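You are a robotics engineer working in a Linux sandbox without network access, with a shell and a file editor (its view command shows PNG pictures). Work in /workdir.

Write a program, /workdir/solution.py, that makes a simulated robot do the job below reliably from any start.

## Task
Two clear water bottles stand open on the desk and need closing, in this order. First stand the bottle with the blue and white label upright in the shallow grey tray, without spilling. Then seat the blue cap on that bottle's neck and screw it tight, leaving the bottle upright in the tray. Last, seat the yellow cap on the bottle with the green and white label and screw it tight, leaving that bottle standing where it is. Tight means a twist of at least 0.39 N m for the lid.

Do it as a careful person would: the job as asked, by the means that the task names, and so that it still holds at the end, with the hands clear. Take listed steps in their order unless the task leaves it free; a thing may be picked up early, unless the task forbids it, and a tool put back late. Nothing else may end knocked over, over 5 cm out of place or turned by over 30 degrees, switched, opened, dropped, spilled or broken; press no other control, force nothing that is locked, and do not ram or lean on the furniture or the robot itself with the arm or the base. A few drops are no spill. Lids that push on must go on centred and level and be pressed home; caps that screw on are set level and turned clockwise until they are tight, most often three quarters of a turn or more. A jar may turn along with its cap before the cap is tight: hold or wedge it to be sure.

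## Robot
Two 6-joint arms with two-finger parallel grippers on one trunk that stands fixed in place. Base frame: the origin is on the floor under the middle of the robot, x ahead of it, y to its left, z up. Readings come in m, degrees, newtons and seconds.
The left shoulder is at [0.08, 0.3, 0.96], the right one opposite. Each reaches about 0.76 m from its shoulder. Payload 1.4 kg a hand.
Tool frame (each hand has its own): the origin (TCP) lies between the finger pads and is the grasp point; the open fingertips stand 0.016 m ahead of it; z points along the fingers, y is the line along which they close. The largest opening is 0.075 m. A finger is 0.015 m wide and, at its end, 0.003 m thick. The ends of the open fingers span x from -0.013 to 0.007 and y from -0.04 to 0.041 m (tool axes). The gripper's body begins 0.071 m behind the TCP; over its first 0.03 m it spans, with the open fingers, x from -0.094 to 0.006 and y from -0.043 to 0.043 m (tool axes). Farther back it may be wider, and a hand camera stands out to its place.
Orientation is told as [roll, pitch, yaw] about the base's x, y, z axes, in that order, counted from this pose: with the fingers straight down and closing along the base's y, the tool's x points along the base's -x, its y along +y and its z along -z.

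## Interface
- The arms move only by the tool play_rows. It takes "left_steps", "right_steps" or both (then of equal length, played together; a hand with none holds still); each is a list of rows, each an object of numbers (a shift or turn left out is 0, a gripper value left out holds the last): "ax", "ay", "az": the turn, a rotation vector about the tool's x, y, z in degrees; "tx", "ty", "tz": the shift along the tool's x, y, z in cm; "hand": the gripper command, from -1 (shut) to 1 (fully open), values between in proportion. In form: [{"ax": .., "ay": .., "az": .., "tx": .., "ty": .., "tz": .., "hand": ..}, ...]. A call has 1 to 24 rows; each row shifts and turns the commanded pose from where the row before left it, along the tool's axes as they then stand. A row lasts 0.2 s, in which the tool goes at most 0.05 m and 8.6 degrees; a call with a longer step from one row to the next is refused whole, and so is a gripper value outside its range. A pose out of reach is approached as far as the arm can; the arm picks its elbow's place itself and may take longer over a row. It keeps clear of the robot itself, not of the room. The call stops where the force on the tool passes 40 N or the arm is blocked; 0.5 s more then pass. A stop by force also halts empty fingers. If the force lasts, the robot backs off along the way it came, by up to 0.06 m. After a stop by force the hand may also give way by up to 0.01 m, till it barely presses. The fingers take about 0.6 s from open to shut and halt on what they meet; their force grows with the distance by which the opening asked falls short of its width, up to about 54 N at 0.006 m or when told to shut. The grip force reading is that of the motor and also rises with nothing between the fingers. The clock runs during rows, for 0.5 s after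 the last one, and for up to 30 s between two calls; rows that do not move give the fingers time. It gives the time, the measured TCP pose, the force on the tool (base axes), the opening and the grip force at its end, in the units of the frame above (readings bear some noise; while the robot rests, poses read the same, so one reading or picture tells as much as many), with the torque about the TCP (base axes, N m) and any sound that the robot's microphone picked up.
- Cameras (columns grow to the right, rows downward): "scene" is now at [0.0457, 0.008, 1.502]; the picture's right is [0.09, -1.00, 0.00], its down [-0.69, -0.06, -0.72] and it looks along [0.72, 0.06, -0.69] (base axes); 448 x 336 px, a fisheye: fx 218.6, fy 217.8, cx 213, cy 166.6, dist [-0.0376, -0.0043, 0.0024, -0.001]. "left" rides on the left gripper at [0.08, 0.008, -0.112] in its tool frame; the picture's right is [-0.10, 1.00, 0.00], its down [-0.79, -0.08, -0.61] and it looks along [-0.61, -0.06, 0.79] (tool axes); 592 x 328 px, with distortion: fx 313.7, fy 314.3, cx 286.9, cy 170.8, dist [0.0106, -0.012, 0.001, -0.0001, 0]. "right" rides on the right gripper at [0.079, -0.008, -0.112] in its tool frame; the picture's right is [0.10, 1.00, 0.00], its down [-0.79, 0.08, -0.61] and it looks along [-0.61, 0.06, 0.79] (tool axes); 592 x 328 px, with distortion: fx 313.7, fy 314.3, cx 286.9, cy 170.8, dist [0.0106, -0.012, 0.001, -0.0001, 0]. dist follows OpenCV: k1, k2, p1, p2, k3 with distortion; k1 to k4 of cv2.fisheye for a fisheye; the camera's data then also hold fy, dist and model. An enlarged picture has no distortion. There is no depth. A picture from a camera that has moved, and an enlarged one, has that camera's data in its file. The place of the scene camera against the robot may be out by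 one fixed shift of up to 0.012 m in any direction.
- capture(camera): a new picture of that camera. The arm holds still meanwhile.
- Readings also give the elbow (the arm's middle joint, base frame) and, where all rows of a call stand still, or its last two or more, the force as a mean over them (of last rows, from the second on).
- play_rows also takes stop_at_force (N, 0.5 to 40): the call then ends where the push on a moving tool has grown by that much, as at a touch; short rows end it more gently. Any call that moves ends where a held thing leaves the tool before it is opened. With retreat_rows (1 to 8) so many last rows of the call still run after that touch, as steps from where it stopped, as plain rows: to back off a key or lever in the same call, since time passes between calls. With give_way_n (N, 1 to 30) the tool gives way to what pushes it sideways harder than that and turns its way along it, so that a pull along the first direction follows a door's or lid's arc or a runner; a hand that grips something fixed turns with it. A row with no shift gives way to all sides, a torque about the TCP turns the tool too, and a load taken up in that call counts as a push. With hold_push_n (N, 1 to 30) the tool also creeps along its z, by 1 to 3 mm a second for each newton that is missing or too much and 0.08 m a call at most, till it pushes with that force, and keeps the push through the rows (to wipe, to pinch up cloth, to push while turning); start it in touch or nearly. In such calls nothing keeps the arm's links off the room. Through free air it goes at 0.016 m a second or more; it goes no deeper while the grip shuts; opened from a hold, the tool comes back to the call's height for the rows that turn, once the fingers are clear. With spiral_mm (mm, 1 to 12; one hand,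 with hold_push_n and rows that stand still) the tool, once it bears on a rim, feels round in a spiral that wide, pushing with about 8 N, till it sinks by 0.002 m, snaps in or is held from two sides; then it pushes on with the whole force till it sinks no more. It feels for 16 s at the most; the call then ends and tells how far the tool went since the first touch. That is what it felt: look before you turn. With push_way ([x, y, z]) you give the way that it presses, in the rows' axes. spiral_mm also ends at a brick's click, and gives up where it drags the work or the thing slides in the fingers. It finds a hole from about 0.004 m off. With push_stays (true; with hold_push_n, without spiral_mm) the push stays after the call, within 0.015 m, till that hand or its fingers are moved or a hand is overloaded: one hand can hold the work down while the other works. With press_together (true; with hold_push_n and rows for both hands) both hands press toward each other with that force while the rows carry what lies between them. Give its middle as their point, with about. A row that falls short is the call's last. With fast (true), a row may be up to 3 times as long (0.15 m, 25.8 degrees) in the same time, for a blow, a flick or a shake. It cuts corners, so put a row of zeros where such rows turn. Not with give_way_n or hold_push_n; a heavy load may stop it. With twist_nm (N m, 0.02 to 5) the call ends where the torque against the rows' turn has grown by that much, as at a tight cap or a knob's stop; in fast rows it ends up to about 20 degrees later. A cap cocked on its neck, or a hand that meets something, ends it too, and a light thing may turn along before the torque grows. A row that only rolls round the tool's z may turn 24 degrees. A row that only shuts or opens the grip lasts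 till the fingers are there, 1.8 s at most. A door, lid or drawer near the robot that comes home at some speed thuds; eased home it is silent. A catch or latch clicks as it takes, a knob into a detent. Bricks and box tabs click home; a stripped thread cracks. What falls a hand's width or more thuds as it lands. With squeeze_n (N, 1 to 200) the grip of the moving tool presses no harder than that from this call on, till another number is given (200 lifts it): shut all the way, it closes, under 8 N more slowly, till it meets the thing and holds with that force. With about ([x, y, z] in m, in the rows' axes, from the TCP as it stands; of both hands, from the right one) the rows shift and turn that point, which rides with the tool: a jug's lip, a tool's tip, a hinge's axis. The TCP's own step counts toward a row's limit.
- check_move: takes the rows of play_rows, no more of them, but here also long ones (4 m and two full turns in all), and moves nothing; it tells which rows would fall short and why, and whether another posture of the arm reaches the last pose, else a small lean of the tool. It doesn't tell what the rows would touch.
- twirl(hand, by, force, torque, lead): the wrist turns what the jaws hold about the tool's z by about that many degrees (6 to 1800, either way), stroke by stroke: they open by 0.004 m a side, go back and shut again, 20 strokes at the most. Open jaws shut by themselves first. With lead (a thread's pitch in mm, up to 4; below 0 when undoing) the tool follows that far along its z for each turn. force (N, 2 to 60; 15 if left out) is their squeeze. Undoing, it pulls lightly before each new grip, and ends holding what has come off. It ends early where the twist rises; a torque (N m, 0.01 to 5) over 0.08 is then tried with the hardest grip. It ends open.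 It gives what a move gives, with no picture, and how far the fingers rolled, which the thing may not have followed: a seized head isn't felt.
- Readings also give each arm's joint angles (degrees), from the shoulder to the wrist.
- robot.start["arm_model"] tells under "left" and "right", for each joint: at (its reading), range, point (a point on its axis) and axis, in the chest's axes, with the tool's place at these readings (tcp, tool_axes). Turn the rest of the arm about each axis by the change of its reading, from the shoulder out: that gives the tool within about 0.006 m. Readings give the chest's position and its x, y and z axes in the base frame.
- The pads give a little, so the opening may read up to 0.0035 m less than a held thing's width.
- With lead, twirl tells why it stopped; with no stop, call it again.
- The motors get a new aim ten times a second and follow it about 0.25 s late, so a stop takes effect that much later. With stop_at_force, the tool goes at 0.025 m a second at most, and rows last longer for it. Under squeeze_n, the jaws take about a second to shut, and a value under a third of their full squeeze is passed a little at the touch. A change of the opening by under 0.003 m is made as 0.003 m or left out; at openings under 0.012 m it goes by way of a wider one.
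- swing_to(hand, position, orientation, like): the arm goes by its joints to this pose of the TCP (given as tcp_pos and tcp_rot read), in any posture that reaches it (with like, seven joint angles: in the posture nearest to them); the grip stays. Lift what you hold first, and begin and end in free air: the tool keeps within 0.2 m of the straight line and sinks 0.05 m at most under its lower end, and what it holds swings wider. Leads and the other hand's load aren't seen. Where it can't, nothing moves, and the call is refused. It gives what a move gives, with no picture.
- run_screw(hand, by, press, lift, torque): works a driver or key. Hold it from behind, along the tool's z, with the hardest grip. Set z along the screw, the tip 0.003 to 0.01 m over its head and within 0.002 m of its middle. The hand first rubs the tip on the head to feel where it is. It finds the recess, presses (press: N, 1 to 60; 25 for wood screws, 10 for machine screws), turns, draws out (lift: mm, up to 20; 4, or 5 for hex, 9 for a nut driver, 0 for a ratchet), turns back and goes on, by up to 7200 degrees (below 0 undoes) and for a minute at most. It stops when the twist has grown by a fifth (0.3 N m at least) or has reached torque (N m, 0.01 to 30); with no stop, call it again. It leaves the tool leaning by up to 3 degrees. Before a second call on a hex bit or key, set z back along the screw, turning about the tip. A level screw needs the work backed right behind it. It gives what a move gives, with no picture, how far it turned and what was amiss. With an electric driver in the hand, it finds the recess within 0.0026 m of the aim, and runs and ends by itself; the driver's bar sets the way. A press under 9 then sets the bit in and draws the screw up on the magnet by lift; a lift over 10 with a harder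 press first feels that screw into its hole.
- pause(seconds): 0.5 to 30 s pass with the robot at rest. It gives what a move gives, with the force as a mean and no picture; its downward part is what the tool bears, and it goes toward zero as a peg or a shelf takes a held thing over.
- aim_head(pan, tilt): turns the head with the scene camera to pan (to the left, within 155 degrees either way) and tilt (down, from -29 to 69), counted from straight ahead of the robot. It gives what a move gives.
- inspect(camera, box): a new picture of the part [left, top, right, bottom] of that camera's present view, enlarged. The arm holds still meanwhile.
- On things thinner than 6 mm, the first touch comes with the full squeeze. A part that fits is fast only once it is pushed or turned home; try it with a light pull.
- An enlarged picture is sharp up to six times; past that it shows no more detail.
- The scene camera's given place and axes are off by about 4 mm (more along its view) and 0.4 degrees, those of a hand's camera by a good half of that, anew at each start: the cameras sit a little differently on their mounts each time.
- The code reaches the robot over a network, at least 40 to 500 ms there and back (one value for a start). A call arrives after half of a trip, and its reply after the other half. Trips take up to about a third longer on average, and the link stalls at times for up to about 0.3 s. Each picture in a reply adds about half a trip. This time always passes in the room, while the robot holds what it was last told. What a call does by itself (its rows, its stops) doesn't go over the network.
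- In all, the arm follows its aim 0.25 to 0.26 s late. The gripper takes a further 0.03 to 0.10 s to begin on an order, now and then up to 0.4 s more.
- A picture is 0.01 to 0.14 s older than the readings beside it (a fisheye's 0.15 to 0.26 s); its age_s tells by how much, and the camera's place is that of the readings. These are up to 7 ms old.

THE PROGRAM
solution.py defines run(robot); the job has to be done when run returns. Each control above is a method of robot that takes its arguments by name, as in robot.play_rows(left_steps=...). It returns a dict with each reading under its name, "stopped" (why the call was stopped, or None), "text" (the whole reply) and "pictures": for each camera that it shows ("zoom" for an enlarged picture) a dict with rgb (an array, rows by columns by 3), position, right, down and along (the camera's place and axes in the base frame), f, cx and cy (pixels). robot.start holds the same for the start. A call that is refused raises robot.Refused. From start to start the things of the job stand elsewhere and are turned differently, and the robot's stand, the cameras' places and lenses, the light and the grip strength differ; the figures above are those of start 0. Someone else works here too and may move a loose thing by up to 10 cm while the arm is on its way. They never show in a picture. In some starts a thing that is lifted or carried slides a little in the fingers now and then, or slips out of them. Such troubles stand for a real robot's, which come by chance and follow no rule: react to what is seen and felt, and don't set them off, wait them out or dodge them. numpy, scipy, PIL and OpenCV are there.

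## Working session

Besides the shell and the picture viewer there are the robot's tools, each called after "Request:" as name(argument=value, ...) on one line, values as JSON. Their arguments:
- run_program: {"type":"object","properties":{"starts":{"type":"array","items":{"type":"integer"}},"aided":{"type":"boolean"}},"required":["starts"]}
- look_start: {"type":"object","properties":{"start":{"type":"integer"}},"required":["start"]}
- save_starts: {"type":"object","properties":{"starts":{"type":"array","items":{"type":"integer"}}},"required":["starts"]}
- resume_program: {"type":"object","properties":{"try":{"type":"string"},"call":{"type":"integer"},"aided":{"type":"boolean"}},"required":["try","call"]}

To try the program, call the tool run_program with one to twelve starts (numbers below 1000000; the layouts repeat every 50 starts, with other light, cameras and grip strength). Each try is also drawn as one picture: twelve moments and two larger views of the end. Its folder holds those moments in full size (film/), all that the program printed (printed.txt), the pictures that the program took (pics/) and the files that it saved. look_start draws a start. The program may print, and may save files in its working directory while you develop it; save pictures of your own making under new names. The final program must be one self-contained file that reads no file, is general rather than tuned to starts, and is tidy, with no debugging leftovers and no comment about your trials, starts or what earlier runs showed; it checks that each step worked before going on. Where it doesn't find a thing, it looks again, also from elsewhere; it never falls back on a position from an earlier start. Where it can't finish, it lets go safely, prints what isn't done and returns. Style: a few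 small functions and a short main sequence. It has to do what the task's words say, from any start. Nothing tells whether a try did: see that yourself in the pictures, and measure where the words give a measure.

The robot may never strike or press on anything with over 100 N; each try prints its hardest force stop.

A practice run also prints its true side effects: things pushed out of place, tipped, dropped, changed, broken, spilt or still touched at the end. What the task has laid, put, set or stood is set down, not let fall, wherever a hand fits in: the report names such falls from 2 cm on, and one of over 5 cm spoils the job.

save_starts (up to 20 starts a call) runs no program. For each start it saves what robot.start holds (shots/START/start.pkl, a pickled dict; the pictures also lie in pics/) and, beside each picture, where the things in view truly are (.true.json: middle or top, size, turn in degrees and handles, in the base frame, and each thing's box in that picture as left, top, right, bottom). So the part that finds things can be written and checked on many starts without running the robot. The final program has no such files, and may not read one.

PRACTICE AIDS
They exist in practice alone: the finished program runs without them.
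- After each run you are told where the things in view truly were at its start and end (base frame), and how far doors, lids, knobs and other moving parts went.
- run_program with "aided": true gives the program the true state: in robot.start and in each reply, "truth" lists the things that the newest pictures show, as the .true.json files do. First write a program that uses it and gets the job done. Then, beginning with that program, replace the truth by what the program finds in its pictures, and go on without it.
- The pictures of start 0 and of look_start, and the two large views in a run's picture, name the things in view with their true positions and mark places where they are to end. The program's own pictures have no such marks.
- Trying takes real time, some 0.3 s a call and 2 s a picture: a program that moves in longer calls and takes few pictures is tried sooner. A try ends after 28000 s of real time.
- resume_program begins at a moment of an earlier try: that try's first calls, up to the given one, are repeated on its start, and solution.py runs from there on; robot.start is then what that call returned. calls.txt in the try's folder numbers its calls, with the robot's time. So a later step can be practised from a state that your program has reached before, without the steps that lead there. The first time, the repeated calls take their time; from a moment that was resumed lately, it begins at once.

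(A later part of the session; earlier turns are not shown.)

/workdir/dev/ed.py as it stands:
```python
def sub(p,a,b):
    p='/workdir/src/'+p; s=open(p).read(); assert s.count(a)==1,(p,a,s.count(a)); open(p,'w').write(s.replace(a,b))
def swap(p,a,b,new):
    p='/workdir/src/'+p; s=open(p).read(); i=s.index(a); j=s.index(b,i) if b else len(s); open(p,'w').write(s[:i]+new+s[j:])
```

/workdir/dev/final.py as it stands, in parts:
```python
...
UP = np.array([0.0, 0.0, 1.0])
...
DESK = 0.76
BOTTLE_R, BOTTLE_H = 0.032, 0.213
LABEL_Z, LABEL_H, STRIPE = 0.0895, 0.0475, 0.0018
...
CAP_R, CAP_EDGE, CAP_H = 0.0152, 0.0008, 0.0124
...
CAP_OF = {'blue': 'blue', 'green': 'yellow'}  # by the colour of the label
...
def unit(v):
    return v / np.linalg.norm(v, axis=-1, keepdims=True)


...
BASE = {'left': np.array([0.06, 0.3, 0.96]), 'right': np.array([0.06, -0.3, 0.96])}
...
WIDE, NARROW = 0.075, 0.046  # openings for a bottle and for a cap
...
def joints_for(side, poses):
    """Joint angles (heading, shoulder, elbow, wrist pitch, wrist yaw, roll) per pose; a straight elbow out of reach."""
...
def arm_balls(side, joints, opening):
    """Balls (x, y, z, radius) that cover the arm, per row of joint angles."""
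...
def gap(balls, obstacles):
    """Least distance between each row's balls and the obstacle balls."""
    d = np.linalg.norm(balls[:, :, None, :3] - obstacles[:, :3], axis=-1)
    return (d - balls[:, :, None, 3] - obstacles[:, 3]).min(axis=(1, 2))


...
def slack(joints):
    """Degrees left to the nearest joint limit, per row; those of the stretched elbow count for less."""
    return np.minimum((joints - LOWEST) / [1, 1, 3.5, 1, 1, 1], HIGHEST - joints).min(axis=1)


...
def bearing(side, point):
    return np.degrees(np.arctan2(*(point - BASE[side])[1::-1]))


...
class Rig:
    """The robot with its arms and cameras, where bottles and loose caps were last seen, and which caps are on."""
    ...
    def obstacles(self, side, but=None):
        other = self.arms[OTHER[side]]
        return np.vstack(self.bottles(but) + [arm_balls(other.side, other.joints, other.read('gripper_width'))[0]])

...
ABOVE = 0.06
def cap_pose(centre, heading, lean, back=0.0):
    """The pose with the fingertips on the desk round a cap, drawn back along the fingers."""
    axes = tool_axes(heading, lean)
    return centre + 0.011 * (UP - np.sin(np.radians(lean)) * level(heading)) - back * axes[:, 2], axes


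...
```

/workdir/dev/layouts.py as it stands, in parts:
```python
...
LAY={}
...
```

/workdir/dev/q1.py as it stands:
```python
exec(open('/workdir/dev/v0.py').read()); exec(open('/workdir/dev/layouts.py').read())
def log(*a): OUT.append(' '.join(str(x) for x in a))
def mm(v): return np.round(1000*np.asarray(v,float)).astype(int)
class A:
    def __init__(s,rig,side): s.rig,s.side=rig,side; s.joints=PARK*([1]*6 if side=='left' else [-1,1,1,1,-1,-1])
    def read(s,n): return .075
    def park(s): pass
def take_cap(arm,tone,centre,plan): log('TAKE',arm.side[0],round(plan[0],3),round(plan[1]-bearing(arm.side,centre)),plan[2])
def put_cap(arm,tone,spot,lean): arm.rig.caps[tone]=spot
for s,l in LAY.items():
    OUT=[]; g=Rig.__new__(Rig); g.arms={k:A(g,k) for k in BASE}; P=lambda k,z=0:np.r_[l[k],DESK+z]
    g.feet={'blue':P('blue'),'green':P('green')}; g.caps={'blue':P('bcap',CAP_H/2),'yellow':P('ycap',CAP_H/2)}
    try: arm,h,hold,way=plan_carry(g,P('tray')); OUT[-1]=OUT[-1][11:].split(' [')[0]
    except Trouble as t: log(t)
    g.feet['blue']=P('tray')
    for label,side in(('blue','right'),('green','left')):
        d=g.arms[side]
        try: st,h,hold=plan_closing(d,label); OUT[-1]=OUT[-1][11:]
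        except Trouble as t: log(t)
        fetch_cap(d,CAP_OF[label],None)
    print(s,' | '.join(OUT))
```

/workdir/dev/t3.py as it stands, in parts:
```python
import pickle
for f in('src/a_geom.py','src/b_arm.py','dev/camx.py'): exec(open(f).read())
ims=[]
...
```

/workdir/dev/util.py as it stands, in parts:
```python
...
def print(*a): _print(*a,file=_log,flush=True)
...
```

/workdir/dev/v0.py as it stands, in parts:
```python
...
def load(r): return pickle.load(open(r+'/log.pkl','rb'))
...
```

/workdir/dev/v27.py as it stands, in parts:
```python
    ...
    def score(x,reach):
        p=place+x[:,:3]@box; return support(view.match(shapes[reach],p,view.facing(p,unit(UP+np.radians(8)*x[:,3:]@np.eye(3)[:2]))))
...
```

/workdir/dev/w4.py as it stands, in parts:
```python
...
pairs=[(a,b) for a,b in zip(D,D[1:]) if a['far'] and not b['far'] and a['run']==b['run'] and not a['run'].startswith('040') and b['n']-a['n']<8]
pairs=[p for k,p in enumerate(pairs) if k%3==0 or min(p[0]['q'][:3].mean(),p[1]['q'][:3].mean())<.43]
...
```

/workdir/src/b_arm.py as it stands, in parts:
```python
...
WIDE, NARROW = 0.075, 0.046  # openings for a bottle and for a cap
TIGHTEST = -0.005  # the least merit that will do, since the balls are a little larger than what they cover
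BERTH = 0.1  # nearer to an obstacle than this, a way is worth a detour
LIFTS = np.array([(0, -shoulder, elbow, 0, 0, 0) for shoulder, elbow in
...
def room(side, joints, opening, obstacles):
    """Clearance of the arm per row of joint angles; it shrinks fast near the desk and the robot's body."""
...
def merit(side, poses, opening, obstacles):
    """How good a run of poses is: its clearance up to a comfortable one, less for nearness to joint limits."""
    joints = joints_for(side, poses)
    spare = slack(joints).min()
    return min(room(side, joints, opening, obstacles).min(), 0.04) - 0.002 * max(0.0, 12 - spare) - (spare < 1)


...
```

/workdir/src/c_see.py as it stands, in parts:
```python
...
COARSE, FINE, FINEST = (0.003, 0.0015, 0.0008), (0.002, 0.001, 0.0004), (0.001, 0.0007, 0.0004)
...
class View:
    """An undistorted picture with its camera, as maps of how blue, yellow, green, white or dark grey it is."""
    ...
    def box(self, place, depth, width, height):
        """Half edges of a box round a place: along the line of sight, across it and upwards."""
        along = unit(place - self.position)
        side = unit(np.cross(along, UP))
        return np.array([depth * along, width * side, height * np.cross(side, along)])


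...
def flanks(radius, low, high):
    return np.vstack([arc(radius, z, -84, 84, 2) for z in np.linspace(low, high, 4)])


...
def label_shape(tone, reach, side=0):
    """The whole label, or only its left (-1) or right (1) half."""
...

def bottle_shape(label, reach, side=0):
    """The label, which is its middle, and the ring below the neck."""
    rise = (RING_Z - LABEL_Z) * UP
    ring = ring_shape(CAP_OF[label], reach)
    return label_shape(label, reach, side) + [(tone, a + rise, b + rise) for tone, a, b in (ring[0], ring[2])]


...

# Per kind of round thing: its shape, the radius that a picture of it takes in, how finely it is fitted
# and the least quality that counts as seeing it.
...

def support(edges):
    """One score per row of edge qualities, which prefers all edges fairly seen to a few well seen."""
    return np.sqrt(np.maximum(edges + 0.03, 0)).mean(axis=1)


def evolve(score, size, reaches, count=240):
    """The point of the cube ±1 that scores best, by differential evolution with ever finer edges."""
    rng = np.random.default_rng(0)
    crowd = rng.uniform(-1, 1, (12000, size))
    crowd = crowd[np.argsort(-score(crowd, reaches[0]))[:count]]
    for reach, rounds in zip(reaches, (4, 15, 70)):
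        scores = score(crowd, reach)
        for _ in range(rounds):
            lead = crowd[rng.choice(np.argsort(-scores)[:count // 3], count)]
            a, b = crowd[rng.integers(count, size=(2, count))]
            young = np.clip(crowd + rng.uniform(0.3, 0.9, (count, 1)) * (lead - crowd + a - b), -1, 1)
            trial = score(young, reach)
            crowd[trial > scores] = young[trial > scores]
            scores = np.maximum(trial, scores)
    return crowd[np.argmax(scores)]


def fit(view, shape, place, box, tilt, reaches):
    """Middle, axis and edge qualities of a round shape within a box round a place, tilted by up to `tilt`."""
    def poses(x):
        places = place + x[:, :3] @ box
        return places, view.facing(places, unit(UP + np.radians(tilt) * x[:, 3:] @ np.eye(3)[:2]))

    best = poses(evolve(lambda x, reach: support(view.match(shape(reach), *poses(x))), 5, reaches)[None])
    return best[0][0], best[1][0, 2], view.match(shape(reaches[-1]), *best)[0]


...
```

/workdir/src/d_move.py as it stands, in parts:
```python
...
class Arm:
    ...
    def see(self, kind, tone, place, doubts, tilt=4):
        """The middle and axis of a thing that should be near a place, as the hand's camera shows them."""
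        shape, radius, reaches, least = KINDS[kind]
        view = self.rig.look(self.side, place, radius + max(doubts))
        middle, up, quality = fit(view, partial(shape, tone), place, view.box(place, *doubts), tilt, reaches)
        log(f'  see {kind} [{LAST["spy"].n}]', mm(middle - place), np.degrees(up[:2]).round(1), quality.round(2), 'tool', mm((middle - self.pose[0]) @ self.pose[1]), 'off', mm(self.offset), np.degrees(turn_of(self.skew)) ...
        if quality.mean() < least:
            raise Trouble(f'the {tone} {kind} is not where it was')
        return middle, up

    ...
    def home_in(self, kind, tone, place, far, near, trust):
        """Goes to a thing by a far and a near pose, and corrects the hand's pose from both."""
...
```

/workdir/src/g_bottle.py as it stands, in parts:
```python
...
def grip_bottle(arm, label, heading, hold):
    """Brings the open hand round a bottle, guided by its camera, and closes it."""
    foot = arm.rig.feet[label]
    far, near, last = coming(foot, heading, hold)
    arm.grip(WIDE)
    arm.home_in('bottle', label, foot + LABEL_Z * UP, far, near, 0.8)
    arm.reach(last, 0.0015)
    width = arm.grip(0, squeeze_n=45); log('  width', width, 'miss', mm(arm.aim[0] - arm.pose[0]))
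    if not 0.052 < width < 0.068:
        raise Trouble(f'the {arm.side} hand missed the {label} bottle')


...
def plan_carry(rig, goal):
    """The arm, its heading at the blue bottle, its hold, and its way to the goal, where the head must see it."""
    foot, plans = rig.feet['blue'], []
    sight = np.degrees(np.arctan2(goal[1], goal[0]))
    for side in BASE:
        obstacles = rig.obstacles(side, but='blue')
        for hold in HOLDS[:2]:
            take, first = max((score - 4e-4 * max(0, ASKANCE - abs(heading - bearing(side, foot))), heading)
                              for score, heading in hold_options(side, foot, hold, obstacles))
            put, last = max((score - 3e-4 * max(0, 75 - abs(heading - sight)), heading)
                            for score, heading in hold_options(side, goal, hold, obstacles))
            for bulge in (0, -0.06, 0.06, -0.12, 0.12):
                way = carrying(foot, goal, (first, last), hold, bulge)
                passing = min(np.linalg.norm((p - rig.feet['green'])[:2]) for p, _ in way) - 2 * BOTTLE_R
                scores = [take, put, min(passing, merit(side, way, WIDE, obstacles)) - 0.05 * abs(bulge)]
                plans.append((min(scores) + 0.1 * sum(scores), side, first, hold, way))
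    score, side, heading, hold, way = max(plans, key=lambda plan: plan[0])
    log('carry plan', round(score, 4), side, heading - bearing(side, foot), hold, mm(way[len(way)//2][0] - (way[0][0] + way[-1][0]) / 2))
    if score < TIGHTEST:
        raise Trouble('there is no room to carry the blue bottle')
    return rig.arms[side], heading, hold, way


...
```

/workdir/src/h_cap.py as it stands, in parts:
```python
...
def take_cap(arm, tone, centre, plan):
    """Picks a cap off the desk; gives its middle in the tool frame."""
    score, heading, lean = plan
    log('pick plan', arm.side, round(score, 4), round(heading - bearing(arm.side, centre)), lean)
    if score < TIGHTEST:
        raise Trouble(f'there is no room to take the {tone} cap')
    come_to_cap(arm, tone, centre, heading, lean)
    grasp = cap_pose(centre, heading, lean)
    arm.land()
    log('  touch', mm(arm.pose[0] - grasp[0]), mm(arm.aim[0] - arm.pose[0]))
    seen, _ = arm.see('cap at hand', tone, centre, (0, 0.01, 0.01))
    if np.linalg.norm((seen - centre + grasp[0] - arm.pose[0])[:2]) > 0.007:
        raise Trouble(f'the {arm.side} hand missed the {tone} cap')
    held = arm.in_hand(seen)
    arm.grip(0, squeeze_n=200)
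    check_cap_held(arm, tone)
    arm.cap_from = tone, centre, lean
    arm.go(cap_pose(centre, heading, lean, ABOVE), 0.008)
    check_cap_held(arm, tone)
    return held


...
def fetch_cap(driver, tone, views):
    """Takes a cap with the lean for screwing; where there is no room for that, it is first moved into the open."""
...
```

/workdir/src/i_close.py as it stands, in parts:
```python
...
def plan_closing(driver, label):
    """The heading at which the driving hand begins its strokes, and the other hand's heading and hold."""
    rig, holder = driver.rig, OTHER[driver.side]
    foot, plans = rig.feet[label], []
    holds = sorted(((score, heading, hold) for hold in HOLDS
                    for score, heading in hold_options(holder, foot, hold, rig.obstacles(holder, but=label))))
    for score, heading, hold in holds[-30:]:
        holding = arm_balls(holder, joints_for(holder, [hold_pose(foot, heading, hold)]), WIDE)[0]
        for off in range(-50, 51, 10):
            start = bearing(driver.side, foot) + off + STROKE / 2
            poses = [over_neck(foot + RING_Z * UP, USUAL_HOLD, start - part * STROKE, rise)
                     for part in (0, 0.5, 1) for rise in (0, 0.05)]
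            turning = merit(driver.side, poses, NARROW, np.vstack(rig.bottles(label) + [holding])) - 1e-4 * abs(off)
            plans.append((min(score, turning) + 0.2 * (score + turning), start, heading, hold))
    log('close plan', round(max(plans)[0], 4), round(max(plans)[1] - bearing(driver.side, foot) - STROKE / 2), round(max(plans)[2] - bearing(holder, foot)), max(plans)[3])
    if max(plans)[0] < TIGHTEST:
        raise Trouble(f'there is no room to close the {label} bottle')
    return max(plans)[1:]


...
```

```bash
cd /workdir && cat > dev/q4.py <<'EOF'
exec(open('/workdir/dev/q1.py').read().split('for s,l in LAY')[0])
g=Rig.__new__(Rig); g.arms={k:A(g,k) for k in BASE}
g.feet={'blue':np.array([.534,-.186,DESK]),'green':np.array([.5277,.2624,DESK])}; c=np.array([.6297,.2166,.7662])
for side in ['left']:
    ob=g.obstacles(side); ahead=bearing(side,c)
    for lean in range(10,66,5):
        row=[]
        for off in range(-60,101,10):
            poses=[cap_pose(c,ahead+off,lean,b) for b in (0,ABOVE/2,ABOVE)]; j=joints_for(side,poses)
            balls=arm_balls(side,j,NARROW); x,_,z,r=balls.T
            desk=(z-r)[r[:,0]>.015].min()-DESK-.012
            row.append(f'{1000*gap(balls,ob).min():3.0f}/{slack(j).min():2.0f}')
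        print(lean,round(1000*desk),' '.join(row))
EOF
python3 dev/q4.py; cat dev/layouts.py | head -40
```

```text
10 28 -10/ 0 -15/ 0 -26/ 0 -37/ 0 -38/ 0 -27/ 0 -15/ 0  -6/ 0 -12/ 0 -20/ 0 -26/ 0 -28/ 0 -26/ 0 -30/ 0 -35/ 0 -36/-1 -47/-2
15 28 -12/ 0  -5/ 0 -16/ 0 -27/ 0 -35/ 0 -28/ 0 -15/ 0  -2/ 0  -1/ 0  -8/ 0 -15/ 0 -17/ 0 -17/ 0 -25/ 0 -29/ 0 -43/-1 -49/-4
20 28 -15/ 0  -7/ 0  -7/ 0 -21/ 0 -36/ 1 -34/ 3 -18/ 3   1/ 3   2/ 1   0/ 0  -3/ 0  -5/ 0  -9/ 0 -16/ 0 -29/ 0 -39/-2 -47/-5
25 27 -16/ 0 -11/ 0  -4/ 6 -17/ 8 -32/ 9 -30/10 -14/10  -3/10  -6/ 9  -8/ 8  -4/ 6   4/ 0   1/ 0 -10/ 0 -24/ 0 -35/-3 -41/-7
30 26 -13/ 0 -14/ 7 -14/10 -18/12 -35/13 -32/14 -15/14 -14/14 -14/13 -13/12  -5/10   4/ 7  10/ 0  -4/ 0 -19/ 0 -34/-4 -35/-9
35 25 -19/ 6 -24/10 -24/13 -25/15 -36/16 -33/17 -26/17 -23/17 -24/16 -17/15  -5/13   3/10   9/ 6   2/ 0 -17/ 0 -30/-5 -32/-11
40 15 -21/ 9 -33/13 -30/15 -34/17 -42/19 -40/19 -35/19 -32/19 -31/19 -19/17  -6/15   3/13  10/ 9   8/ 0 -15/ 0 -26/-7 -27/-13
45 3 -19/10 -35/15 -39/17 -44/19 -46/21 -44/21 -44/22 -40/21 -33/21 -18/19  -6/17   3/15   9/10  11/ 0 -13/-0 -21/-9 -20/-16
50 -8 -20/12 -30/16 -38/19 -51/21 -56/22 -54/23 -48/23 -39/23 -29/22 -18/21  -6/19   4/16  10/12  13/ 0  -9/-2 -17/-12 -17/-20
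55 -20 -21/13 -36/18 -43/20 -43/22 -58/24 -56/25 -43/25 -43/25 -33/24 -19/22  -6/20   4/18  10/13  15/ 0  -5/-4 -19/-15 -14/-24
60 -30 -20/14 -35/19 -46/22 -46/24 -59/25 -57/26 -45/26 -47/26 -33/25 -18/24  -6/22   4/19  11/14  18/ 0  -0/-7 -25/-19 -23/-28
65 -40 -21/15 -36/20 -43/23 -52/25 -59/26 -59/27 -49/27 -44/27 -33/26 -19/25  -6/23   5/20  13/15  22/ 0   1/-10 -28/-24 -34/-34
import json
LAY={}
for s in range(30):
    b=[];tray=None
    for c in ['scene','left','right']:
        for t in json.load(open(f'/workdir/shots/{s}/pics/000_{c}.true.json'))['things']:
            if t['name']=='water bottle' and t['centre'][:2] not in b: b.append(t['centre'][:2])
            if t['name']=='grey battery tray' and 'top' in t: tray=t['top'][:2]
    b.sort(key=lambda p:p[1])
    LAY[s]=dict(blue=b[0],green=b[1],tray=tray,bcap=[tray[0]+.1,tray[1]-.08],ycap=[tray[0]+.1,tray[1]+.39])
```

```bash
cd /workdir && python3 dev/q1.py; python3 - <<'EOF'
import numpy as np
exec(open('/workdir/dev/layouts.py').read())
np.set_printoptions(precision=3,suppress=True,linewidth=200)
for s,l in LAY.items(): print(s,np.array(l['tray']),np.array(l['blue'])-l['tray'],np.array(l['green'])-l['tray'],'g-ycap',np.array(l['green'])-l['ycap'],'b-bcap',np.array(l['blue'])-l['bcap'])
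EOF
```

```text
0 0.0458 left 45.0 (75, 0.1) | 0.0427 0 0 (90, 0.13) | TAKE r 0.025 45 35 | 0.0425 0 5 (90, 0.13) | TAKE l -0.004 50 35
1 0.0467 right 45.0 (75, 0.1) | 0.0425 0 10 (90, 0.13) | TAKE r 0.03 90 35 | 0.0398 0 -15 (85, 0.12) | TAKE l 0.04 0 35
2 0.045 right 60.0 (75, 0.1) | 0.0427 0 5 (90, 0.13) | TAKE r 0.025 50 35 | 0.0316 0 5 (90, 0.13) | TAKE l 0.04 0 35
3 0.0467 right 45.0 (75, 0.1) | 0.0427 0 0 (90, 0.13) | TAKE r 0.025 45 35 | 0.0426 0 5 (90, 0.13) | TAKE l 0.034 60 35
4 0.0466 left 45.0 (75, 0.1) | 0.0428 0 0 (90, 0.13) | TAKE r 0.026 40 35 | 0.0346 -10 0 (90, 0.13) | TAKE l 0.012 -110 -30 | TAKE l 0.04 0 35
5 0.0216 right 60.0 (75, 0.1) | 0.0425 0 10 (90, 0.13) | TAKE r 0.03 90 35 | 0.0403 -10 -30 (90, 0.13) | TAKE l 0.04 0 35
6 0.0438 right 45.0 (75, 0.1) | 0.0436 0 -5 (90, 0.13) | TAKE r 0.027 90 35 | 0.0426 10 20 (90, 0.13) | TAKE l 0.018 -90 35
7 0.0467 right 45.00000000000001 (75, 0.1) | 0.0404 0 0 (85, 0.12) | TAKE r 0.032 85 35 | 0.0426 0 5 (90, 0.13) | TAKE l 0.015 -95 -30 | TAKE l 0.04 0 35
8 0.0467 right 44.99999999999999 (75, 0.1) | 0.0404 0 0 (85, 0.12) | TAKE r 0.032 85 35 | 0.0427 0 0 (90, 0.13) | TAKE l 0.019 55 0 | TAKE l 0.04 0 35
9 0.0466 right 45.0 (75, 0.1) | 0.0439 0 -5 (90, 0.13) | TAKE r 0.031 90 35 | 0.0413 0 -20 (90, 0.13) | TAKE l 0.04 0 35
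10 0.0467 right 45.0 (75, 0.1) | 0.0411 10 20 (90, 0.13) | TAKE r 0.032 85 35 | 0.0401 0 -15 (85, 0.12) | TAKE l 0.04 0 35
11 0.0461 right 49.99999999999999 (75, 0.1) | 0.0424 0 15 (90, 0.13) | TAKE r 0.032 85 35 | 0.0401 0 -15 (85, 0.12) | TAKE l 0.04 0 35
12 0.0467 right 45.0 (75, 0.1) | 0.0431 0 0 (90, 0.13) | TAKE r 0.03 90 35 | 0.0436 0 5 (90, 0.13) | TAKE l 0.026 -60 35
13 0.0463 left 45.0 (75, 0.1) | 0.0436 0 -5 (90, 0.13) | TAKE r 0.027 90 35 | 0.0438 0 5 (90, 0.13) | TAKE l 0.021 -85 35
14 0.0467 right 44.99999999999999 (75, 0.1) | 0.0427 0 5 (90, 0.13) | TAKE r 0.032 85 35 | 0.0438 0 10 (90, 0.13) | TAKE l 0.04 0 35
15 0.0467 right 45.0 (75, 0.1) | 0.0428 0 0 (90, 0.13) | TAKE r 0.026 40 35 | 0.0428 0 5 (90, 0.13) | TAKE l 0.037 -30 35
16 0.0466 right 44.99999999999999 (75, 0.1) | 0.0439 0 -5 (90, 0.13) | TAKE r 0.031 90 35 | 0.0427 0 0 (90, 0.13) | TAKE l 0.013 55 -10 | TAKE l 0.04 0 35
17 0.0467 right 44.99999999999999 (75, 0.1) | 0.0431 0 0 (90, 0.13) | TAKE r 0.03 90 35 | 0.043 0 10 (90, 0.13) | TAKE l 0.013 -85 35
18 0.0467 right 45.00000000000001 (75, 0.1) | 0.0436 0 -5 (90, 0.13) | TAKE r 0.03 90 35 | 0.0437 0 5 (90, 0.13) | TAKE l 0.038 -25 35
19 0.0467 right 45.0 (75, 0.1) | 0.0431 0 0 (90, 0.13) | TAKE r 0.03 90 35 | 0.043 0 10 (90, 0.13) | TAKE l 0.016 -85 35
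20 0.0417 right 55.0 (75, 0.1) | 0.0427 0 5 (90, 0.13) | TAKE r 0.025 50 35 | 0.0339 0 0 (85, 0.12) | TAKE l 0.04 0 35
21 0.0467 right 44.99999999999999 (75, 0.1) | 0.0427 0 0 (90, 0.13) | TAKE r 0.025 45 35 | 0.043 0 0 (90, 0.13) | TAKE l 0.037 -30 35
22 0.0467 right 44.99999999999999 (75, 0.1) | 0.0429 0 -5 (90, 0.13) | TAKE r 0.025 45 35 | 0.0434 0 5 (90, 0.13) | TAKE l 0.038 -15 35
23 0.0466 right 45.0 (75, 0.1) | 0.0414 0 -25 (90, 0.13) | TAKE r 0.032 85 35 | 0.043 0 0 (90, 0.13) | TAKE l 0.037 -10 35
24 0.0467 right 45.0 (75, 0.1) | 0.0431 0 0 (90, 0.13) | TAKE r 0.03 90 35 | 0.0436 0 5 (90, 0.13) | TAKE l 0.03 -65 35
25 0.0467 right 45.0 (75, 0.1) | 0.0431 0 0 (90, 0.13) | TAKE r 0.03 90 35 | 0.0427 0 0 (90, 0.13) | TAKE l 0.04 0 35
26 0.0467 right 45.0 (75, 0.1) | 0.0404 0 0 (85, 0.12) | TAKE r 0.032 85 35 | 0.0432 0 5 (90, 0.13) | TAKE l 0.034 -55 35
27 0.0467 right 45.00000000000001 (75, 0.1) | 0.0436 0 -5 (90, 0.13) | TAKE r 0.03 90 35 | 0.0428 0 0 (90, 0.13) | TAKE l 0.04 0 35
28 0.0409 right 55.0 (80, 0.11) | 0.0398 20 30 (90, 0.13) | TAKE r 0.026 40 35 | 0.0411 -10 -20 (90, 0.13) | TAKE l 0.04 0 35
29 0.0466 right 45.0 (75, 0.1) | 0.0445 0 -10 (90, 0.13) | TAKE r 0.031 90 35 | 0.0434 0 5 (90, 0.13) | TAKE l 0.034 -55 35
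0 [ 0.53 -0.16] [0.077 0.248] [0.    0.436] g-ycap [-0.1    0.046] b-bcap [-0.023  0.328]
1 [ 0.43 -0.16] [0.064 0.094] [-0.032  0.231] g-ycap [-0.132 -0.159] b-bcap [-0.036  0.174]
2 [ 0.48 -0.21] [0.096 0.157] [0.043 0.247] g-ycap [-0.057 -0.143] b-bcap [-0.004  0.237]
3 [ 0.48 -0.16] [0.095 0.182] [-0.027  0.456] g-ycap [-0.127  0.066] b-bcap [-0.005  0.262]
4 [ 0.48 -0.11] [0.153 0.258] [0.025 0.437] g-ycap [-0.075  0.047] b-bcap [0.053 0.338]
5 [ 0.43 -0.16] [0.089 0.195] [-0.008  0.222] g-ycap [-0.108 -0.168] b-bcap [-0.011  0.275]
6 [ 0.38 -0.21] [0.062 0.209] [0.013 0.325] g-ycap [-0.087 -0.065] b-bcap [-0.038  0.289]
7 [ 0.43 -0.11] [0.075 0.178] [0.027 0.435] g-ycap [-0.073  0.045] b-bcap [-0.025  0.258]
8 [ 0.43 -0.11] [0.105 0.109] [-0.002  0.386] g-ycap [-0.102 -0.004] b-bcap [0.005 0.189]
9 [ 0.38 -0.16] [0.172 0.178] [0.034 0.246] g-ycap [-0.066 -0.144] b-bcap [0.072 0.258]
10 [ 0.43 -0.11] [0.098 0.128] [-0.021  0.186] g-ycap [-0.121 -0.204] b-bcap [-0.002  0.208]
11 [ 0.43 -0.11] [0.051 0.087] [0.003 0.181] g-ycap [-0.097 -0.209] b-bcap [-0.049  0.167]
12 [ 0.43 -0.16] [0.1   0.264] [-0.02   0.338] g-ycap [-0.12  -0.052] b-bcap [0.    0.344]
13 [ 0.38 -0.21] [0.132 0.161] [-0.025  0.414] g-ycap [-0.125  0.024] b-bcap [0.032 0.241]
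14 [ 0.43 -0.11] [0.029 0.112] [-0.053  0.25 ] g-ycap [-0.153 -0.14 ] b-bcap [-0.071  0.192]
15 [ 0.48 -0.11] [0.073 0.143] [0.001 0.288] g-ycap [-0.099 -0.102] b-bcap [-0.027  0.223]
16 [ 0.38 -0.16] [0.089 0.287] [0.021 0.411] g-ycap [-0.079  0.021] b-bcap [-0.011  0.367]
17 [ 0.43 -0.16] [0.11  0.171] [0.082 0.308] g-ycap [-0.018 -0.082] b-bcap [0.01  0.251]
18 [ 0.43 -0.16] [0.163 0.229] [-0.021  0.3  ] g-ycap [-0.121 -0.09 ] b-bcap [0.063 0.309]
19 [ 0.43 -0.16] [0.121 0.117] [0.087 0.306] g-ycap [-0.013 -0.084] b-bcap [0.021 0.197]
20 [ 0.48 -0.21] [0.126 0.176] [0.02  0.228] g-ycap [-0.08  -0.162] b-bcap [0.026 0.256]
21 [ 0.48 -0.16] [0.1   0.265] [-0.04   0.323] g-ycap [-0.14  -0.067] b-bcap [0.    0.345]
22 [ 0.48 -0.16] [0.113 0.197] [-0.023  0.29 ] g-ycap [-0.123 -0.1  ] b-bcap [0.013 0.277]
23 [ 0.38 -0.11] [0.097 0.125] [0.069 0.257] g-ycap [-0.031 -0.133] b-bcap [-0.003  0.205]
24 [ 0.43 -0.16] [0.135 0.179] [-0.029  0.35 ] g-ycap [-0.129 -0.04 ] b-bcap [0.035 0.259]
25 [ 0.43 -0.16] [0.102 0.101] [0.068 0.244] g-ycap [-0.032 -0.146] b-bcap [0.002 0.181]
26 [ 0.43 -0.11] [0.109 0.223] [-0.043  0.355] g-ycap [-0.143 -0.035] b-bcap [0.009 0.303]
27 [ 0.43 -0.16] [0.082 0.111] [0.052 0.242] g-ycap [-0.048 -0.148] b-bcap [-0.018  0.191]
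28 [ 0.48 -0.11] [0.105 0.137] [-0.011  0.168] g-ycap [-0.111 -0.222] b-bcap [0.005 0.217]
29 [ 0.38 -0.16] [0.175 0.176] [0.085 0.273] g-ycap [-0.015 -0.117] b-bcap [0.075 0.256]
```

```bash
cd /workdir && cp -r src src_old7 && cat dev/ed.py && python3 - <<'EOF'
exec(open('/workdir/dev/ed.py').read())
sub('b_arm.py',"TIGHTEST = -0.005  # the least merit that will do, since the balls are a little larger than what they cover\n",
 "TIGHTEST = -0.005  # the least clearance that will do, since the balls are a little larger than what they cover\nHOPELESS = -0.5  # a merit below this will not do\n")
sub('b_arm.py','''    spare = slack(joints).min()
    return min(room(side, joints, opening, obstacles).min(), 0.04) - 0.002 * max(0.0, 12 - spare) - (spare < 1)
''','''    spare, clearance = slack(joints).min(), room(side, joints, opening, obstacles).min()
    return min(clearance, 0.04) - 0.002 * max(0.0, 12 - spare) - (spare < 1 or clearance < TIGHTEST)
''')
sub('h_cap.py','if score < TIGHTEST:','if score < HOPELESS:')
sub('i_close.py','if max(plans)[0] < TIGHTEST:','if max(plans)[0] < HOPELESS:')
sub('g_bottle.py','if score < TIGHTEST:','if score < HOPELESS:')
sub('g_bottle.py','''                scores = [take, put, min(passing, merit(side, way, WIDE, obstacles)) - 0.05 * abs(bulge)]
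''','''                moving = min(passing - (passing < 0), merit(side, way, WIDE, obstacles))
                scores = [take, put, moving - 0.05 * abs(bulge)]
''')
EOF
cat > dev/q5.py <<'EOF'
exec(open('/workdir/dev/q1.py').read().split('for s,l in LAY')[0])
rng=np.random.default_rng(int(sys.argv[1])); n=0
def take_cap(arm,tone,centre,plan):
    j=joints_for(arm.side,[cap_pose(centre,plan[1],plan[2],b) for b in (0,ABOVE/2,ABOVE)])
    log('TAKE',arm.side[0],round(plan[0],3),round(plan[1]-bearing(arm.side,centre)),plan[2],'room',mm(room(arm.side,j,NARROW,arm.rig.obstacles(arm.side)).min())); SC.append(plan[0])
while n<int(sys.argv[2]):
    t=np.array([rng.choice([.38,.43,.48,.53],p=[.22,.45,.25,.08]),rng.choice([-.11,-.16,-.21])])
    l=dict(tray=t,blue=t+rng.uniform([.02,.08],[.18,.29]),green=t+rng.uniform([-.055,.165],[.09,.46]),bcap=t+[.1,-.08],ycap=t+[.1,.39])
    d=lambda a,b:np.linalg.norm(l[a]-l[b])
    if d('blue','green')<.083 or d('green','ycap')<.078 or l['blue'][0]>.65: continue
    n+=1; e=rng.normal(0,.005,2); l={k:v+e for k,v in l.items()}
    OUT=[]; SC=[]; g=Rig.__new__(Rig); g.arms={k:A(g,k) for k in BASE}; P=lambda k,z=0:np.r_[l[k],DESK+z]; g.setbacks=0
    g.feet={'blue':P('blue'),'green':P('green')}; g.caps={'blue':P('bcap',CAP_H/2),'yellow':P('ycap',CAP_H/2)}
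    try: arm,h,hold,way=plan_carry(g,P('tray')); OUT[-1]=OUT[-1][11:].split(' [')[0]
    except Trouble as t: log(t); OUT[-2]=OUT[-2][11:]
    SC.append(float(OUT[0].split()[0]))
    g.feet['blue']=P('tray')
    for label,side in(('blue','right'),('green','left')):
        d=g.arms[side]
        try: st,h,hold=plan_closing(d,label); OUT[-1]=OUT[-1][11:]; SC.append(float(OUT[-1].split()[0]))
        except Trouble as t: log(t); SC.append(-1)
        fetch_cap(d,CAP_OF[label],None)
    if min(SC)<.005: print(n,{k:mm(v).tolist() for k,v in l.items() if k in('tray','blue','green')},'\n    ',' | '.join(OUT),flush=True)
EOF
(timeout 500 python3 dev/q5.py 1 120 > /tmp/q5a.txt & timeout 500 python3 dev/q5.py 2 120 > /tmp/q5b.txt; wait); cat /tmp/q5a.txt /tmp/q5b.txt
```

```text
def sub(p,a,b):
    p='/workdir/src/'+p; s=open(p).read(); assert s.count(a)==1,(p,a,s.count(a)); open(p,'w').write(s.replace(a,b))
def swap(p,a,b,new):
    p='/workdir/src/'+p; s=open(p).read(); i=s.index(a); j=s.index(b,i) if b else len(s); open(p,'w').write(s[:i]+new+s[j:])
3 {'tray': [424, -212], 'blue': [470, 72], 'green': [444, -13]} 
     -1.1039 left -60.00000000000001 (75, 0.1) [-118   19    0] | there is no room to carry the blue bottle | 0.0426 0 10 (90, 0.13) | TAKE r 0.028 90 35 room 37 | 0.0382 -10 -25 (85, 0.12) | TAKE l 0.04 0 35 room 106
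11 {'tray': [534, -110], 'blue': [595, -14], 'green': [517, 280]} 
     0.0466 right 45.0 (75, 0.1) | 0.0409 0 0 (90, 0.13) | TAKE r 0.025 35 35 room 28 | 0.0426 0 5 (90, 0.13) | TAKE l -0.011 -55 35 room 1
18 {'tray': [484, -216], 'blue': [507, -72], 'green': [574, 27]} 
     0.0467 right 44.99999999999999 (75, 0.1) | 0.0427 0 0 (90, 0.13) | TAKE r 0.025 50 35 room 30 | close plan -1.1873 0 5 (90, 0.13) | there is no room to close the green bottle | TAKE l 0.04 0 35 room 48
21 {'tray': [489, -115], 'blue': [555, 130], 'green': [471, 72]} 
     -1.1332 left -65.0 (75, 0.1) [116 -31   0] | there is no room to carry the blue bottle | 0.0412 10 15 (90, 0.13) | TAKE r 0.026 40 35 room 30 | 0.0428 0 0 (90, 0.13) | TAKE l 0.04 0 35 room 114
30 {'tray': [531, -114], 'blue': [607, 125], 'green': [486, 100]} 
     -0.001 right 44.99999999999999 (80, 0.11) | 0.0366 10 15 (90, 0.13) | TAKE r 0.026 40 35 room 30 | 0.0435 0 10 (90, 0.13) | TAKE l 0.04 0 35 room 99
34 {'tray': [379, -115], 'blue': [501, -25], 'green': [334, 73]} 
     0.0466 right 45.0 (75, 0.1) | 0.0145 30 -65 (75, 0.1) | TAKE r 0.032 85 35 room 42 | -0.0239 0 15 (85, 0.12) | TAKE l 0.04 0 35 room 122
39 {'tray': [375, -161], 'blue': [457, 48], 'green': [357, 34]} 
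     0.0158 right 65.0 (75, 0.1) | 0.0305 0 15 (85, 0.12) | TAKE r 0.03 90 35 room 41 | close plan -1.2006 0 0 (85, 0.12) | there is no room to close the green bottle | TAKE l 0.04 0 35 room 114
46 {'tray': [483, -159], 'blue': [519, 0], 'green': [494, 269]} 
     0.0467 right 44.99999999999999 (75, 0.1) | 0.0427 0 0 (90, 0.13) | TAKE r 0.025 45 35 room 30 | 0.0426 0 5 (90, 0.13) | TAKE l 0.002 -105 -30 room 18 | TAKE l 0.04 0 35 room 76
47 {'tray': [385, -208], 'blue': [451, 36], 'green': [333, 6]} 
     0.0328 right 65.0 (75, 0.1) | 0.031 10 20 (85, 0.12) | TAKE r 0.028 90 35 room 37 | -0.0216 -30 30 (85, 0.12) | TAKE l 0.04 0 35 room 114
50 {'tray': [479, -206], 'blue': [564, -24], 'green': [493, 216]} 
     0.0467 right 45.0 (75, 0.1) | 0.0426 0 0 (90, 0.13) | TAKE r 0.025 50 35 room 30 | 0.0427 0 0 (90, 0.13) | TAKE l -0.011 -110 -30 room 0 | TAKE l 0.04 0 35 room 50
54 {'tray': [384, -159], 'blue': [415, -63], 'green': [339, 33]} 
     0.0466 right 45.0 (75, 0.1) | 0.0241 10 20 (85, 0.12) | TAKE r 0.031 90 35 room 41 | close plan -1.2031 0 5 (85, 0.12) | there is no room to close the green bottle | TAKE l 0.04 0 35 room 125
61 {'tray': [384, -156], 'blue': [438, 83], 'green': [352, 67]} 
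     0.0005 right 65.0 (75, 0.1) | 0.0421 0 15 (90, 0.13) | TAKE r 0.031 90 35 room 42 | 0.0059 0 10 (85, 0.12) | TAKE l 0.04 0 35 room 90
80 {'tray': [374, -219], 'blue': [543, 61], 'green': [390, -38]} 
     0.0384 right 54.99999999999999 (75, 0.1) | 0.0392 10 20 (90, 0.13) | TAKE r 0.026 90 35 room 36 | close plan -1.2159 0 -5 (85, 0.12) | there is no room to close the green bottle | TAKE l 0.04 0 35 room 126
83 {'tray': [485, -111], 'blue': [626, 162], 'green': [490, 64]} 
     -1.1233 left -45.0 (80, 0.11) [-107   55    0] | there is no room to carry the blue bottle | 0.0423 0 10 (90, 0.13) | TAKE r 0.026 40 35 room 30 | 0.0423 0 -10 (90, 0.13) | TAKE l 0.04 0 35 room 120
86 {'tray': [386, -218], 'blue': [408, -46], 'green': [338, 20]} 
     0.0279 right 55.0 (75, 0.1) | 0.0411 10 20 (90, 0.13) | TAKE r 0.027 90 35 room 36 | 0.0023 -30 30 (85, 0.12) | TAKE l 0.04 0 35 room 93
102 {'tray': [484, -103], 'blue': [636, 130], 'green': [504, 116]} 
     -0.0072 right 35.0 (80, 0.11) | 0.0432 0 -5 (90, 0.13) | TAKE r 0.026 40 35 room 30 | 0.0426 0 -5 (90, 0.13) | TAKE l 0.04 0 35 room 74
104 {'tray': [419, -113], 'blue': [513, 135], 'green': [460, 64]} 
     -1.1137 left -60.0 (75, 0.1) [-112   42    0] | there is no room to carry the blue bottle | 0.0425 0 5 (90, 0.13) | TAKE r 0.032 85 35 room 41 | 0.0411 -10 -25 (90, 0.13) | TAKE l 0.04 0 35 room 117
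110 {'tray': [381, -201], 'blue': [549, 45], 'green': [329, -25]} 
     0.0453 right 45.0 (75, 0.1) | 0.0116 40 -60 (75, 0.1) | TAKE r 0.028 90 35 room 38 | close plan -1.2313 0 10 (85, 0.12) | there is no room to close the green bottle | TAKE l 0.04 0 35 room 147
114 {'tray': [379, -207], 'blue': [548, 39], 'green': [353, -37]} 
     0.0435 right 44.99999999999999 (75, 0.1) | 0.0077 10 20 (85, 0.12) | TAKE r 0.027 90 35 room 37 | close plan -1.238 0 5 (85, 0.12) | there is no room to close the green bottle | TAKE l 0.04 0 35 room 147
117 {'tray': [474, -158], 'blue': [604, 116], 'green': [490, 214]} 
     0.0449 left 60.0 (75, 0.1) | 0.0427 0 0 (90, 0.13) | TAKE r 0.025 45 35 room 30 | 0.0427 0 0 (90, 0.13) | TAKE l 0.003 105 -30 room 16 | TAKE l 0.039 5 35 room 40
2 {'tray': [434, -209], 'blue': [530, 16], 'green': [395, -14]} 
     0.0349 right 60.0 (75, 0.1) | 0.0398 20 25 (90, 0.13) | TAKE r 0.026 90 35 room 37 | -0.0036 0 20 (85, 0.12) | TAKE l 0.04 0 35 room 124
10 {'tray': [386, -114], 'blue': [407, 140], 'green': [347, 68]} 
     0.0014 left -50.0 (75, 0.1) | 0.0213 0 20 (85, 0.12) | TAKE r 0.032 85 35 room 42 | -0.0139 0 10 (85, 0.12) | TAKE l 0.04 0 35 room 126
13 {'tray': [385, -165], 'blue': [495, 77], 'green': [339, 55]} 
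     0.0466 right 45.0 (75, 0.1) | 0.0418 0 20 (90, 0.13) | TAKE r 0.031 90 35 room 41 | -0.0013 -40 30 (80, 0.11) | TAKE l 0.04 0 35 room 100
17 {'tray': [472, -207], 'blue': [525, -73], 'green': [485, 200]} 
     0.0467 right 45.0 (75, 0.1) | 0.0427 0 0 (90, 0.13) | TAKE r 0.025 50 35 room 30 | 0.0426 0 0 (90, 0.13) | TAKE l -0.013 -35 10 room 5 | TAKE l 0.04 0 35 room 42
18 {'tray': [532, -214], 'blue': [591, 0], 'green': [529, 156]} 
     0.0466 right 45.0 (75, 0.1) | 0.0428 0 0 (90, 0.13) | TAKE r 0.024 45 35 room 28 | 0.0427 0 0 (90, 0.13) | TAKE l -0.01 -45 35 room -2
29 {'tray': [378, -154], 'blue': [472, -25], 'green': [347, 47]} 
     0.0466 right 44.99999999999999 (75, 0.1) | 0.0268 0 15 (85, 0.12) | TAKE r 0.03 90 35 room 42 | close plan -1.1888 0 0 (85, 0.12) | there is no room to close the green bottle | TAKE l 0.04 0 35 room 111
42 {'tray': [531, -109], 'blue': [566, 11], 'green': [596, 166]} 
     0.0466 right 44.99999999999999 (75, 0.1) | 0.0418 0 0 (90, 0.13) | TAKE r 0.026 40 35 room 30 | close plan -1.1862 0 5 (90, 0.13) | there is no room to close the green bottle | TAKE l 0.021 -15 35 room 22
46 {'tray': [545, -163], 'blue': [648, 16], 'green': [539, 263]} 
     0.0454 right 45.0 (80, 0.11) | 0.0427 0 0 (90, 0.13) | TAKE r 0.024 35 35 room 27 | 0.0426 0 5 (90, 0.13) | TAKE l -0.009 50 40 room 0 | TAKE l 0.04 0 35 room 75
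49 {'tray': [431, -112], 'blue': [495, 162], 'green': [463, 75]} 
     -0.0017 left -60.0 (75, 0.1) | 0.0428 0 5 (90, 0.13) | TAKE r 0.032 85 35 room 41 | 0.0411 -10 -20 (90, 0.13) | TAKE l 0.04 0 35 room 107
53 {'tray': [527, -210], 'blue': [617, -99], 'green': [572, -16]} 
     0.031 right 60.0 (75, 0.1) | 0.0428 0 0 (90, 0.13) | TAKE r 0.025 50 35 room 30 | close plan -1.2043 0 -5 (90, 0.13) | there is no room to close the green bottle | TAKE l 0.04 0 35 room 104
54 {'tray': [488, -207], 'blue': [631, 54], 'green': [501, 197]} 
     0.0455 left 45.0 (75, 0.1) | 0.0427 0 0 (90, 0.13) | TAKE r 0.025 50 35 room 30 | 0.0427 0 0 (90, 0.13) | TAKE l -0.025 105 -30 room -2 | TAKE l 0.04 0 35 room 43
55 {'tray': [478, -114], 'blue': [516, 158], 'green': [552, 83]} 
     0.0214 left -45.0 (75, 0.1) | 0.0432 0 -5 (90, 0.13) | TAKE r 0.026 40 35 room 30 | -0.0038 0 -15 (90, 0.13) | TAKE l 0.04 0 35 room 95
64 {'tray': [534, -119], 'blue': [618, 140], 'green': [491, 120]} 
     -0.0065 right 39.99999999999999 (80, 0.11) | 0.0423 0 0 (90, 0.13) | TAKE r 0.026 40 35 room 30 | 0.043 0 5 (90, 0.13) | TAKE l 0.04 0 35 room 76
67 {'tray': [380, -117], 'blue': [498, 25], 'green': [327, 76]} 
     0.0466 right 45.00000000000001 (75, 0.1) | 0.0252 30 -65 (75, 0.1) | TAKE r 0.032 85 35 room 42 | -0.0178 0 15 (85, 0.12) | TAKE l 0.04 0 35 room 122
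76 {'tray': [385, -211], 'blue': [484, 53], 'green': [350, 5]} 
     0.0393 right 65.0 (75, 0.1) | 0.0404 10 20 (90, 0.13) | TAKE r 0.028 90 35 room 37 | -0.0254 0 25 (85, 0.12) | TAKE l 0.04 0 35 room 106
80 {'tray': [380, -105], 'blue': [472, 160], 'green': [417, 81]} 
     -1.1251 left -55.0 (75, 0.1) [-113   40    0] | there is no room to carry the blue bottle | 0.0402 0 10 (85, 0.12) | TAKE r 0.032 85 35 room 43 | 0.0402 -10 -25 (90, 0.13) | TAKE l 0.04 0 35 room 108
84 {'tray': [480, -161], 'blue': [602, -49], 'green': [496, 270]} 
     0.0467 right 44.99999999999999 (75, 0.1) | 0.0427 0 0 (90, 0.13) | TAKE r 0.025 45 35 room 30 | 0.0426 0 5 (90, 0.13) | TAKE l 0.004 -105 -30 room 18 | TAKE l 0.04 0 35 room 76
100 {'tray': [427, -218], 'blue': [567, 47], 'green': [445, -50]} 
     -1.1096 left -45.0 (75, 0.1) [-106   56    0] | there is no room to carry the blue bottle | 0.0398 20 25 (90, 0.13) | TAKE r 0.027 90 35 room 36 | 0.0263 -10 -25 (85, 0.12) | TAKE l 0.04 0 35 room 136
103 {'tray': [530, -102], 'blue': [625, 134], 'green': [509, 84]} 
     -1.1414 left -55.0 (80, 0.11) [-56  22   0] | there is no room to carry the blue bottle | 0.0351 10 15 (90, 0.13) | TAKE r 0.026 40 35 room 30 | 0.0427 0 0 (90, 0.13) | TAKE l 0.04 0 35 room 114
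105 {'tray': [375, -116], 'blue': [435, 145], 'green': [393, 54]} 
     -1.1242 left -55.0 (75, 0.1) [-117   27    0] | there is no room to carry the blue bottle | 0.0344 0 10 (85, 0.12) | TAKE r 0.032 85 35 room 42 | 0.0204 0 -15 (85, 0.12) | TAKE l 0.04 0 35 room 125
106 {'tray': [434, -213], 'blue': [591, -128], 'green': [513, -43]} 
     0.045 right 60.0 (75, 0.1) | 0.043 0 -5 (90, 0.13) | TAKE r 0.026 90 35 room 37 | close plan -1.1993 -10 -20 (85, 0.12) | there is no room to close the green bottle | TAKE l 0.04 0 35 room 120
112 {'tray': [422, -159], 'blue': [461, 110], 'green': [370, 81]} 
     0.003 right 59.99999999999999 (75, 0.1) | 0.0425 0 15 (90, 0.13) | TAKE r 0.031 90 35 room 41 | 0.0387 0 15 (85, 0.12) | TAKE l 0.04 0 35 room 85
```

```bash
cd /workdir && python3 - <<'EOF'
exec(open('/workdir/dev/ed.py').read())
# label shape for the hands
sub('c_see.py','''def bottle_shape(label, reach, side=0):''','''def near_label_shape(tone, reach):
    """The label from close by. Its lower and upper edge count double: its flanks may fade into the background."""
    lower, upper, pale = label_shape(tone, reach)
    band = 0.001 - LABEL_H / 2, 0.013 - LABEL_H / 2
    coloured = tone, flanks(BOTTLE_R - 0.001 - reach, *band), flanks(BOTTLE_R + reach, *band)
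    return 2 * [lower, upper] + [pale, coloured]


def bottle_shape(label, reach, side=0):''')
swap('c_see.py','# Per kind of round thing','def evolve','''def support(edges):
    """One score per row of edge qualities, which prefers all edges fairly seen to a few well seen."""
    return np.sqrt(np.maximum(edges + 0.03, 0)).mean(axis=1)


# Per kind of round thing: its shape, the radius that a picture of it takes in, how finely it is fitted,
# how its edges are scored and the least quality that counts as seeing it.
KINDS = {'cap': (cap_shape, 0.022, FINE, support, 0.35),
         'cap at hand': (cap_shape, 0.022, FINEST, support, 0.22),
         'ring': (ring_shape, 0.022, FINE, support, 0.35),
         'label': (near_label_shape, 0.05, FINE, partial(np.mean, axis=1), 0.18),
         'bottle': (bottle_shape, 0.1, COARSE, support, 0.2)}


''')
sub('c_see.py','def fit(view, shape, place, box, tilt, reaches):','def fit(view, shape, place, box, tilt, reaches, score=support):')
sub('c_see.py','lambda x, reach: support(view.match','lambda x, reach: score(view.match')
sub('d_move.py','shape, radius, reaches, least = KINDS[kind]','shape, radius, reaches, score, least = KINDS[kind]')
sub('d_move.py','''        middle, up, quality = fit(view, partial(shape, tone), place, view.box(place, *doubts), tilt, reaches)
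''','''        middle, up, quality = fit(view, partial(shape, tone), place, view.box(place, *doubts), tilt, reaches, score)
''')
sub('g_bottle.py',"arm.home_in('bottle', label,","arm.home_in('label', label,")
EOF
cat > dev/w9.py <<'EOF'
__name__='x'; exec(open('/workdir/dev/w4.py').read())
sh,_,re,sc,_=KINDS['label']; T=[];Fq=[]
rng=np.random.default_rng(0)
for a,b in pairs[::2]:
    for d,doubt,tilt in((a,.042,9),(b,.012,4)):
        v=View(d['pic']); s=unit(np.cross(d['middle']-v.position,UP))
        pl=d['middle']+(doubt+.02)*s*rng.choice([-1,1])
        m,u,q=fit(v,partial(sh,d['label']),pl,v.box(pl,min(doubt,.02),doubt,doubt),tilt,re,sc); Fq.append(q.mean())
        pl=d['middle']+(doubt+.06)*s*rng.choice([-1,1])
        m,u,q=fit(v,partial(sh,d['label']),pl,v.box(pl,min(doubt,.02),doubt,doubt),tilt,re,sc); T.append(q.mean())
for X in(Fq,T): X=np.reshape(X,(-1,2)); print(np.percentile(X,[5,50,90,100],axis=0).T.round(2))
EOF
python3 dev/w9.py
```

```text
[[0.11 0.14 0.19 0.26]
 [0.09 0.13 0.16 0.2 ]]
[[0.05 0.11 0.22 0.28]
 [0.04 0.07 0.11 0.17]]
```

```bash
cd /workdir && cat > dev/w9.py <<'EOF'
__name__='x'; exec(open('/workdir/dev/w4.py').read())
sh,_,re,sc,_=KINDS['label']; T=[];Fq=[];G=[]; re=eval(sys.argv[1]); dev=[]
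R=pickle.load(open('/workdir/dev/w4_bbwwfCFINE_1.0.pkl','rb'))
rng=np.random.default_rng(0)
for (a,b),RR in zip(pairs,R):
    for d,doubt,tilt,(m0,u0,_) in((a,.042,9,RR[0]),(b,.012,10,RR[1])):
        v=View(d['pic']); s=unit(np.cross(m0-v.position,UP)); box=v.box(m0,min(doubt,.02),doubt,doubt)
        pl=m0+rng.uniform(-.8,.8,3)@box
        m,u,q=fit(v,partial(sh,d['label']),pl,box,tilt,re,sc); G.append(q.mean()); dev.append(np.linalg.norm(m-m0))
        if dev[-1]>.006: print(d['run'],d['n'],dev[-1].round(3),q.round(2))
        pl=m0+(doubt+rng.uniform(.02,.06))*s*rng.choice([-1,1])
        m,u,q=fit(v,partial(sh,d['label']),pl,box,tilt,re,sc); T.append(q.mean())
print(re,'true',np.percentile(np.reshape(G,(-1,2)),[0,2,10,50],axis=0).T.round(2),'false',np.percentile(np.reshape(T,(-1,2)),[50,90,98,100],axis=0).T.round(2))
EOF
python3 dev/w9.py FINE > /tmp/a.txt & python3 dev/w9.py '(.002,.0012,.0008)' > /tmp/b.txt; wait; cat /tmp/a.txt /tmp/b.txt
```

```text
035_start50 233 0.024 [0.27 0.34 0.27 0.34 0.27 0.56]
(0.002, 0.001, 0.0004) true [[0.21 0.23 0.27 0.35]
 [0.23 0.27 0.29 0.38]] false [[0.12 0.19 0.26 0.27]
 [0.12 0.16 0.17 0.18]]
(0.002, 0.0012, 0.0008) true [[0.33 0.36 0.41 0.52]
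 [0.36 0.37 0.41 0.52]] false [[0.18 0.28 0.32 0.34]
 [0.16 0.21 0.23 0.24]]
```

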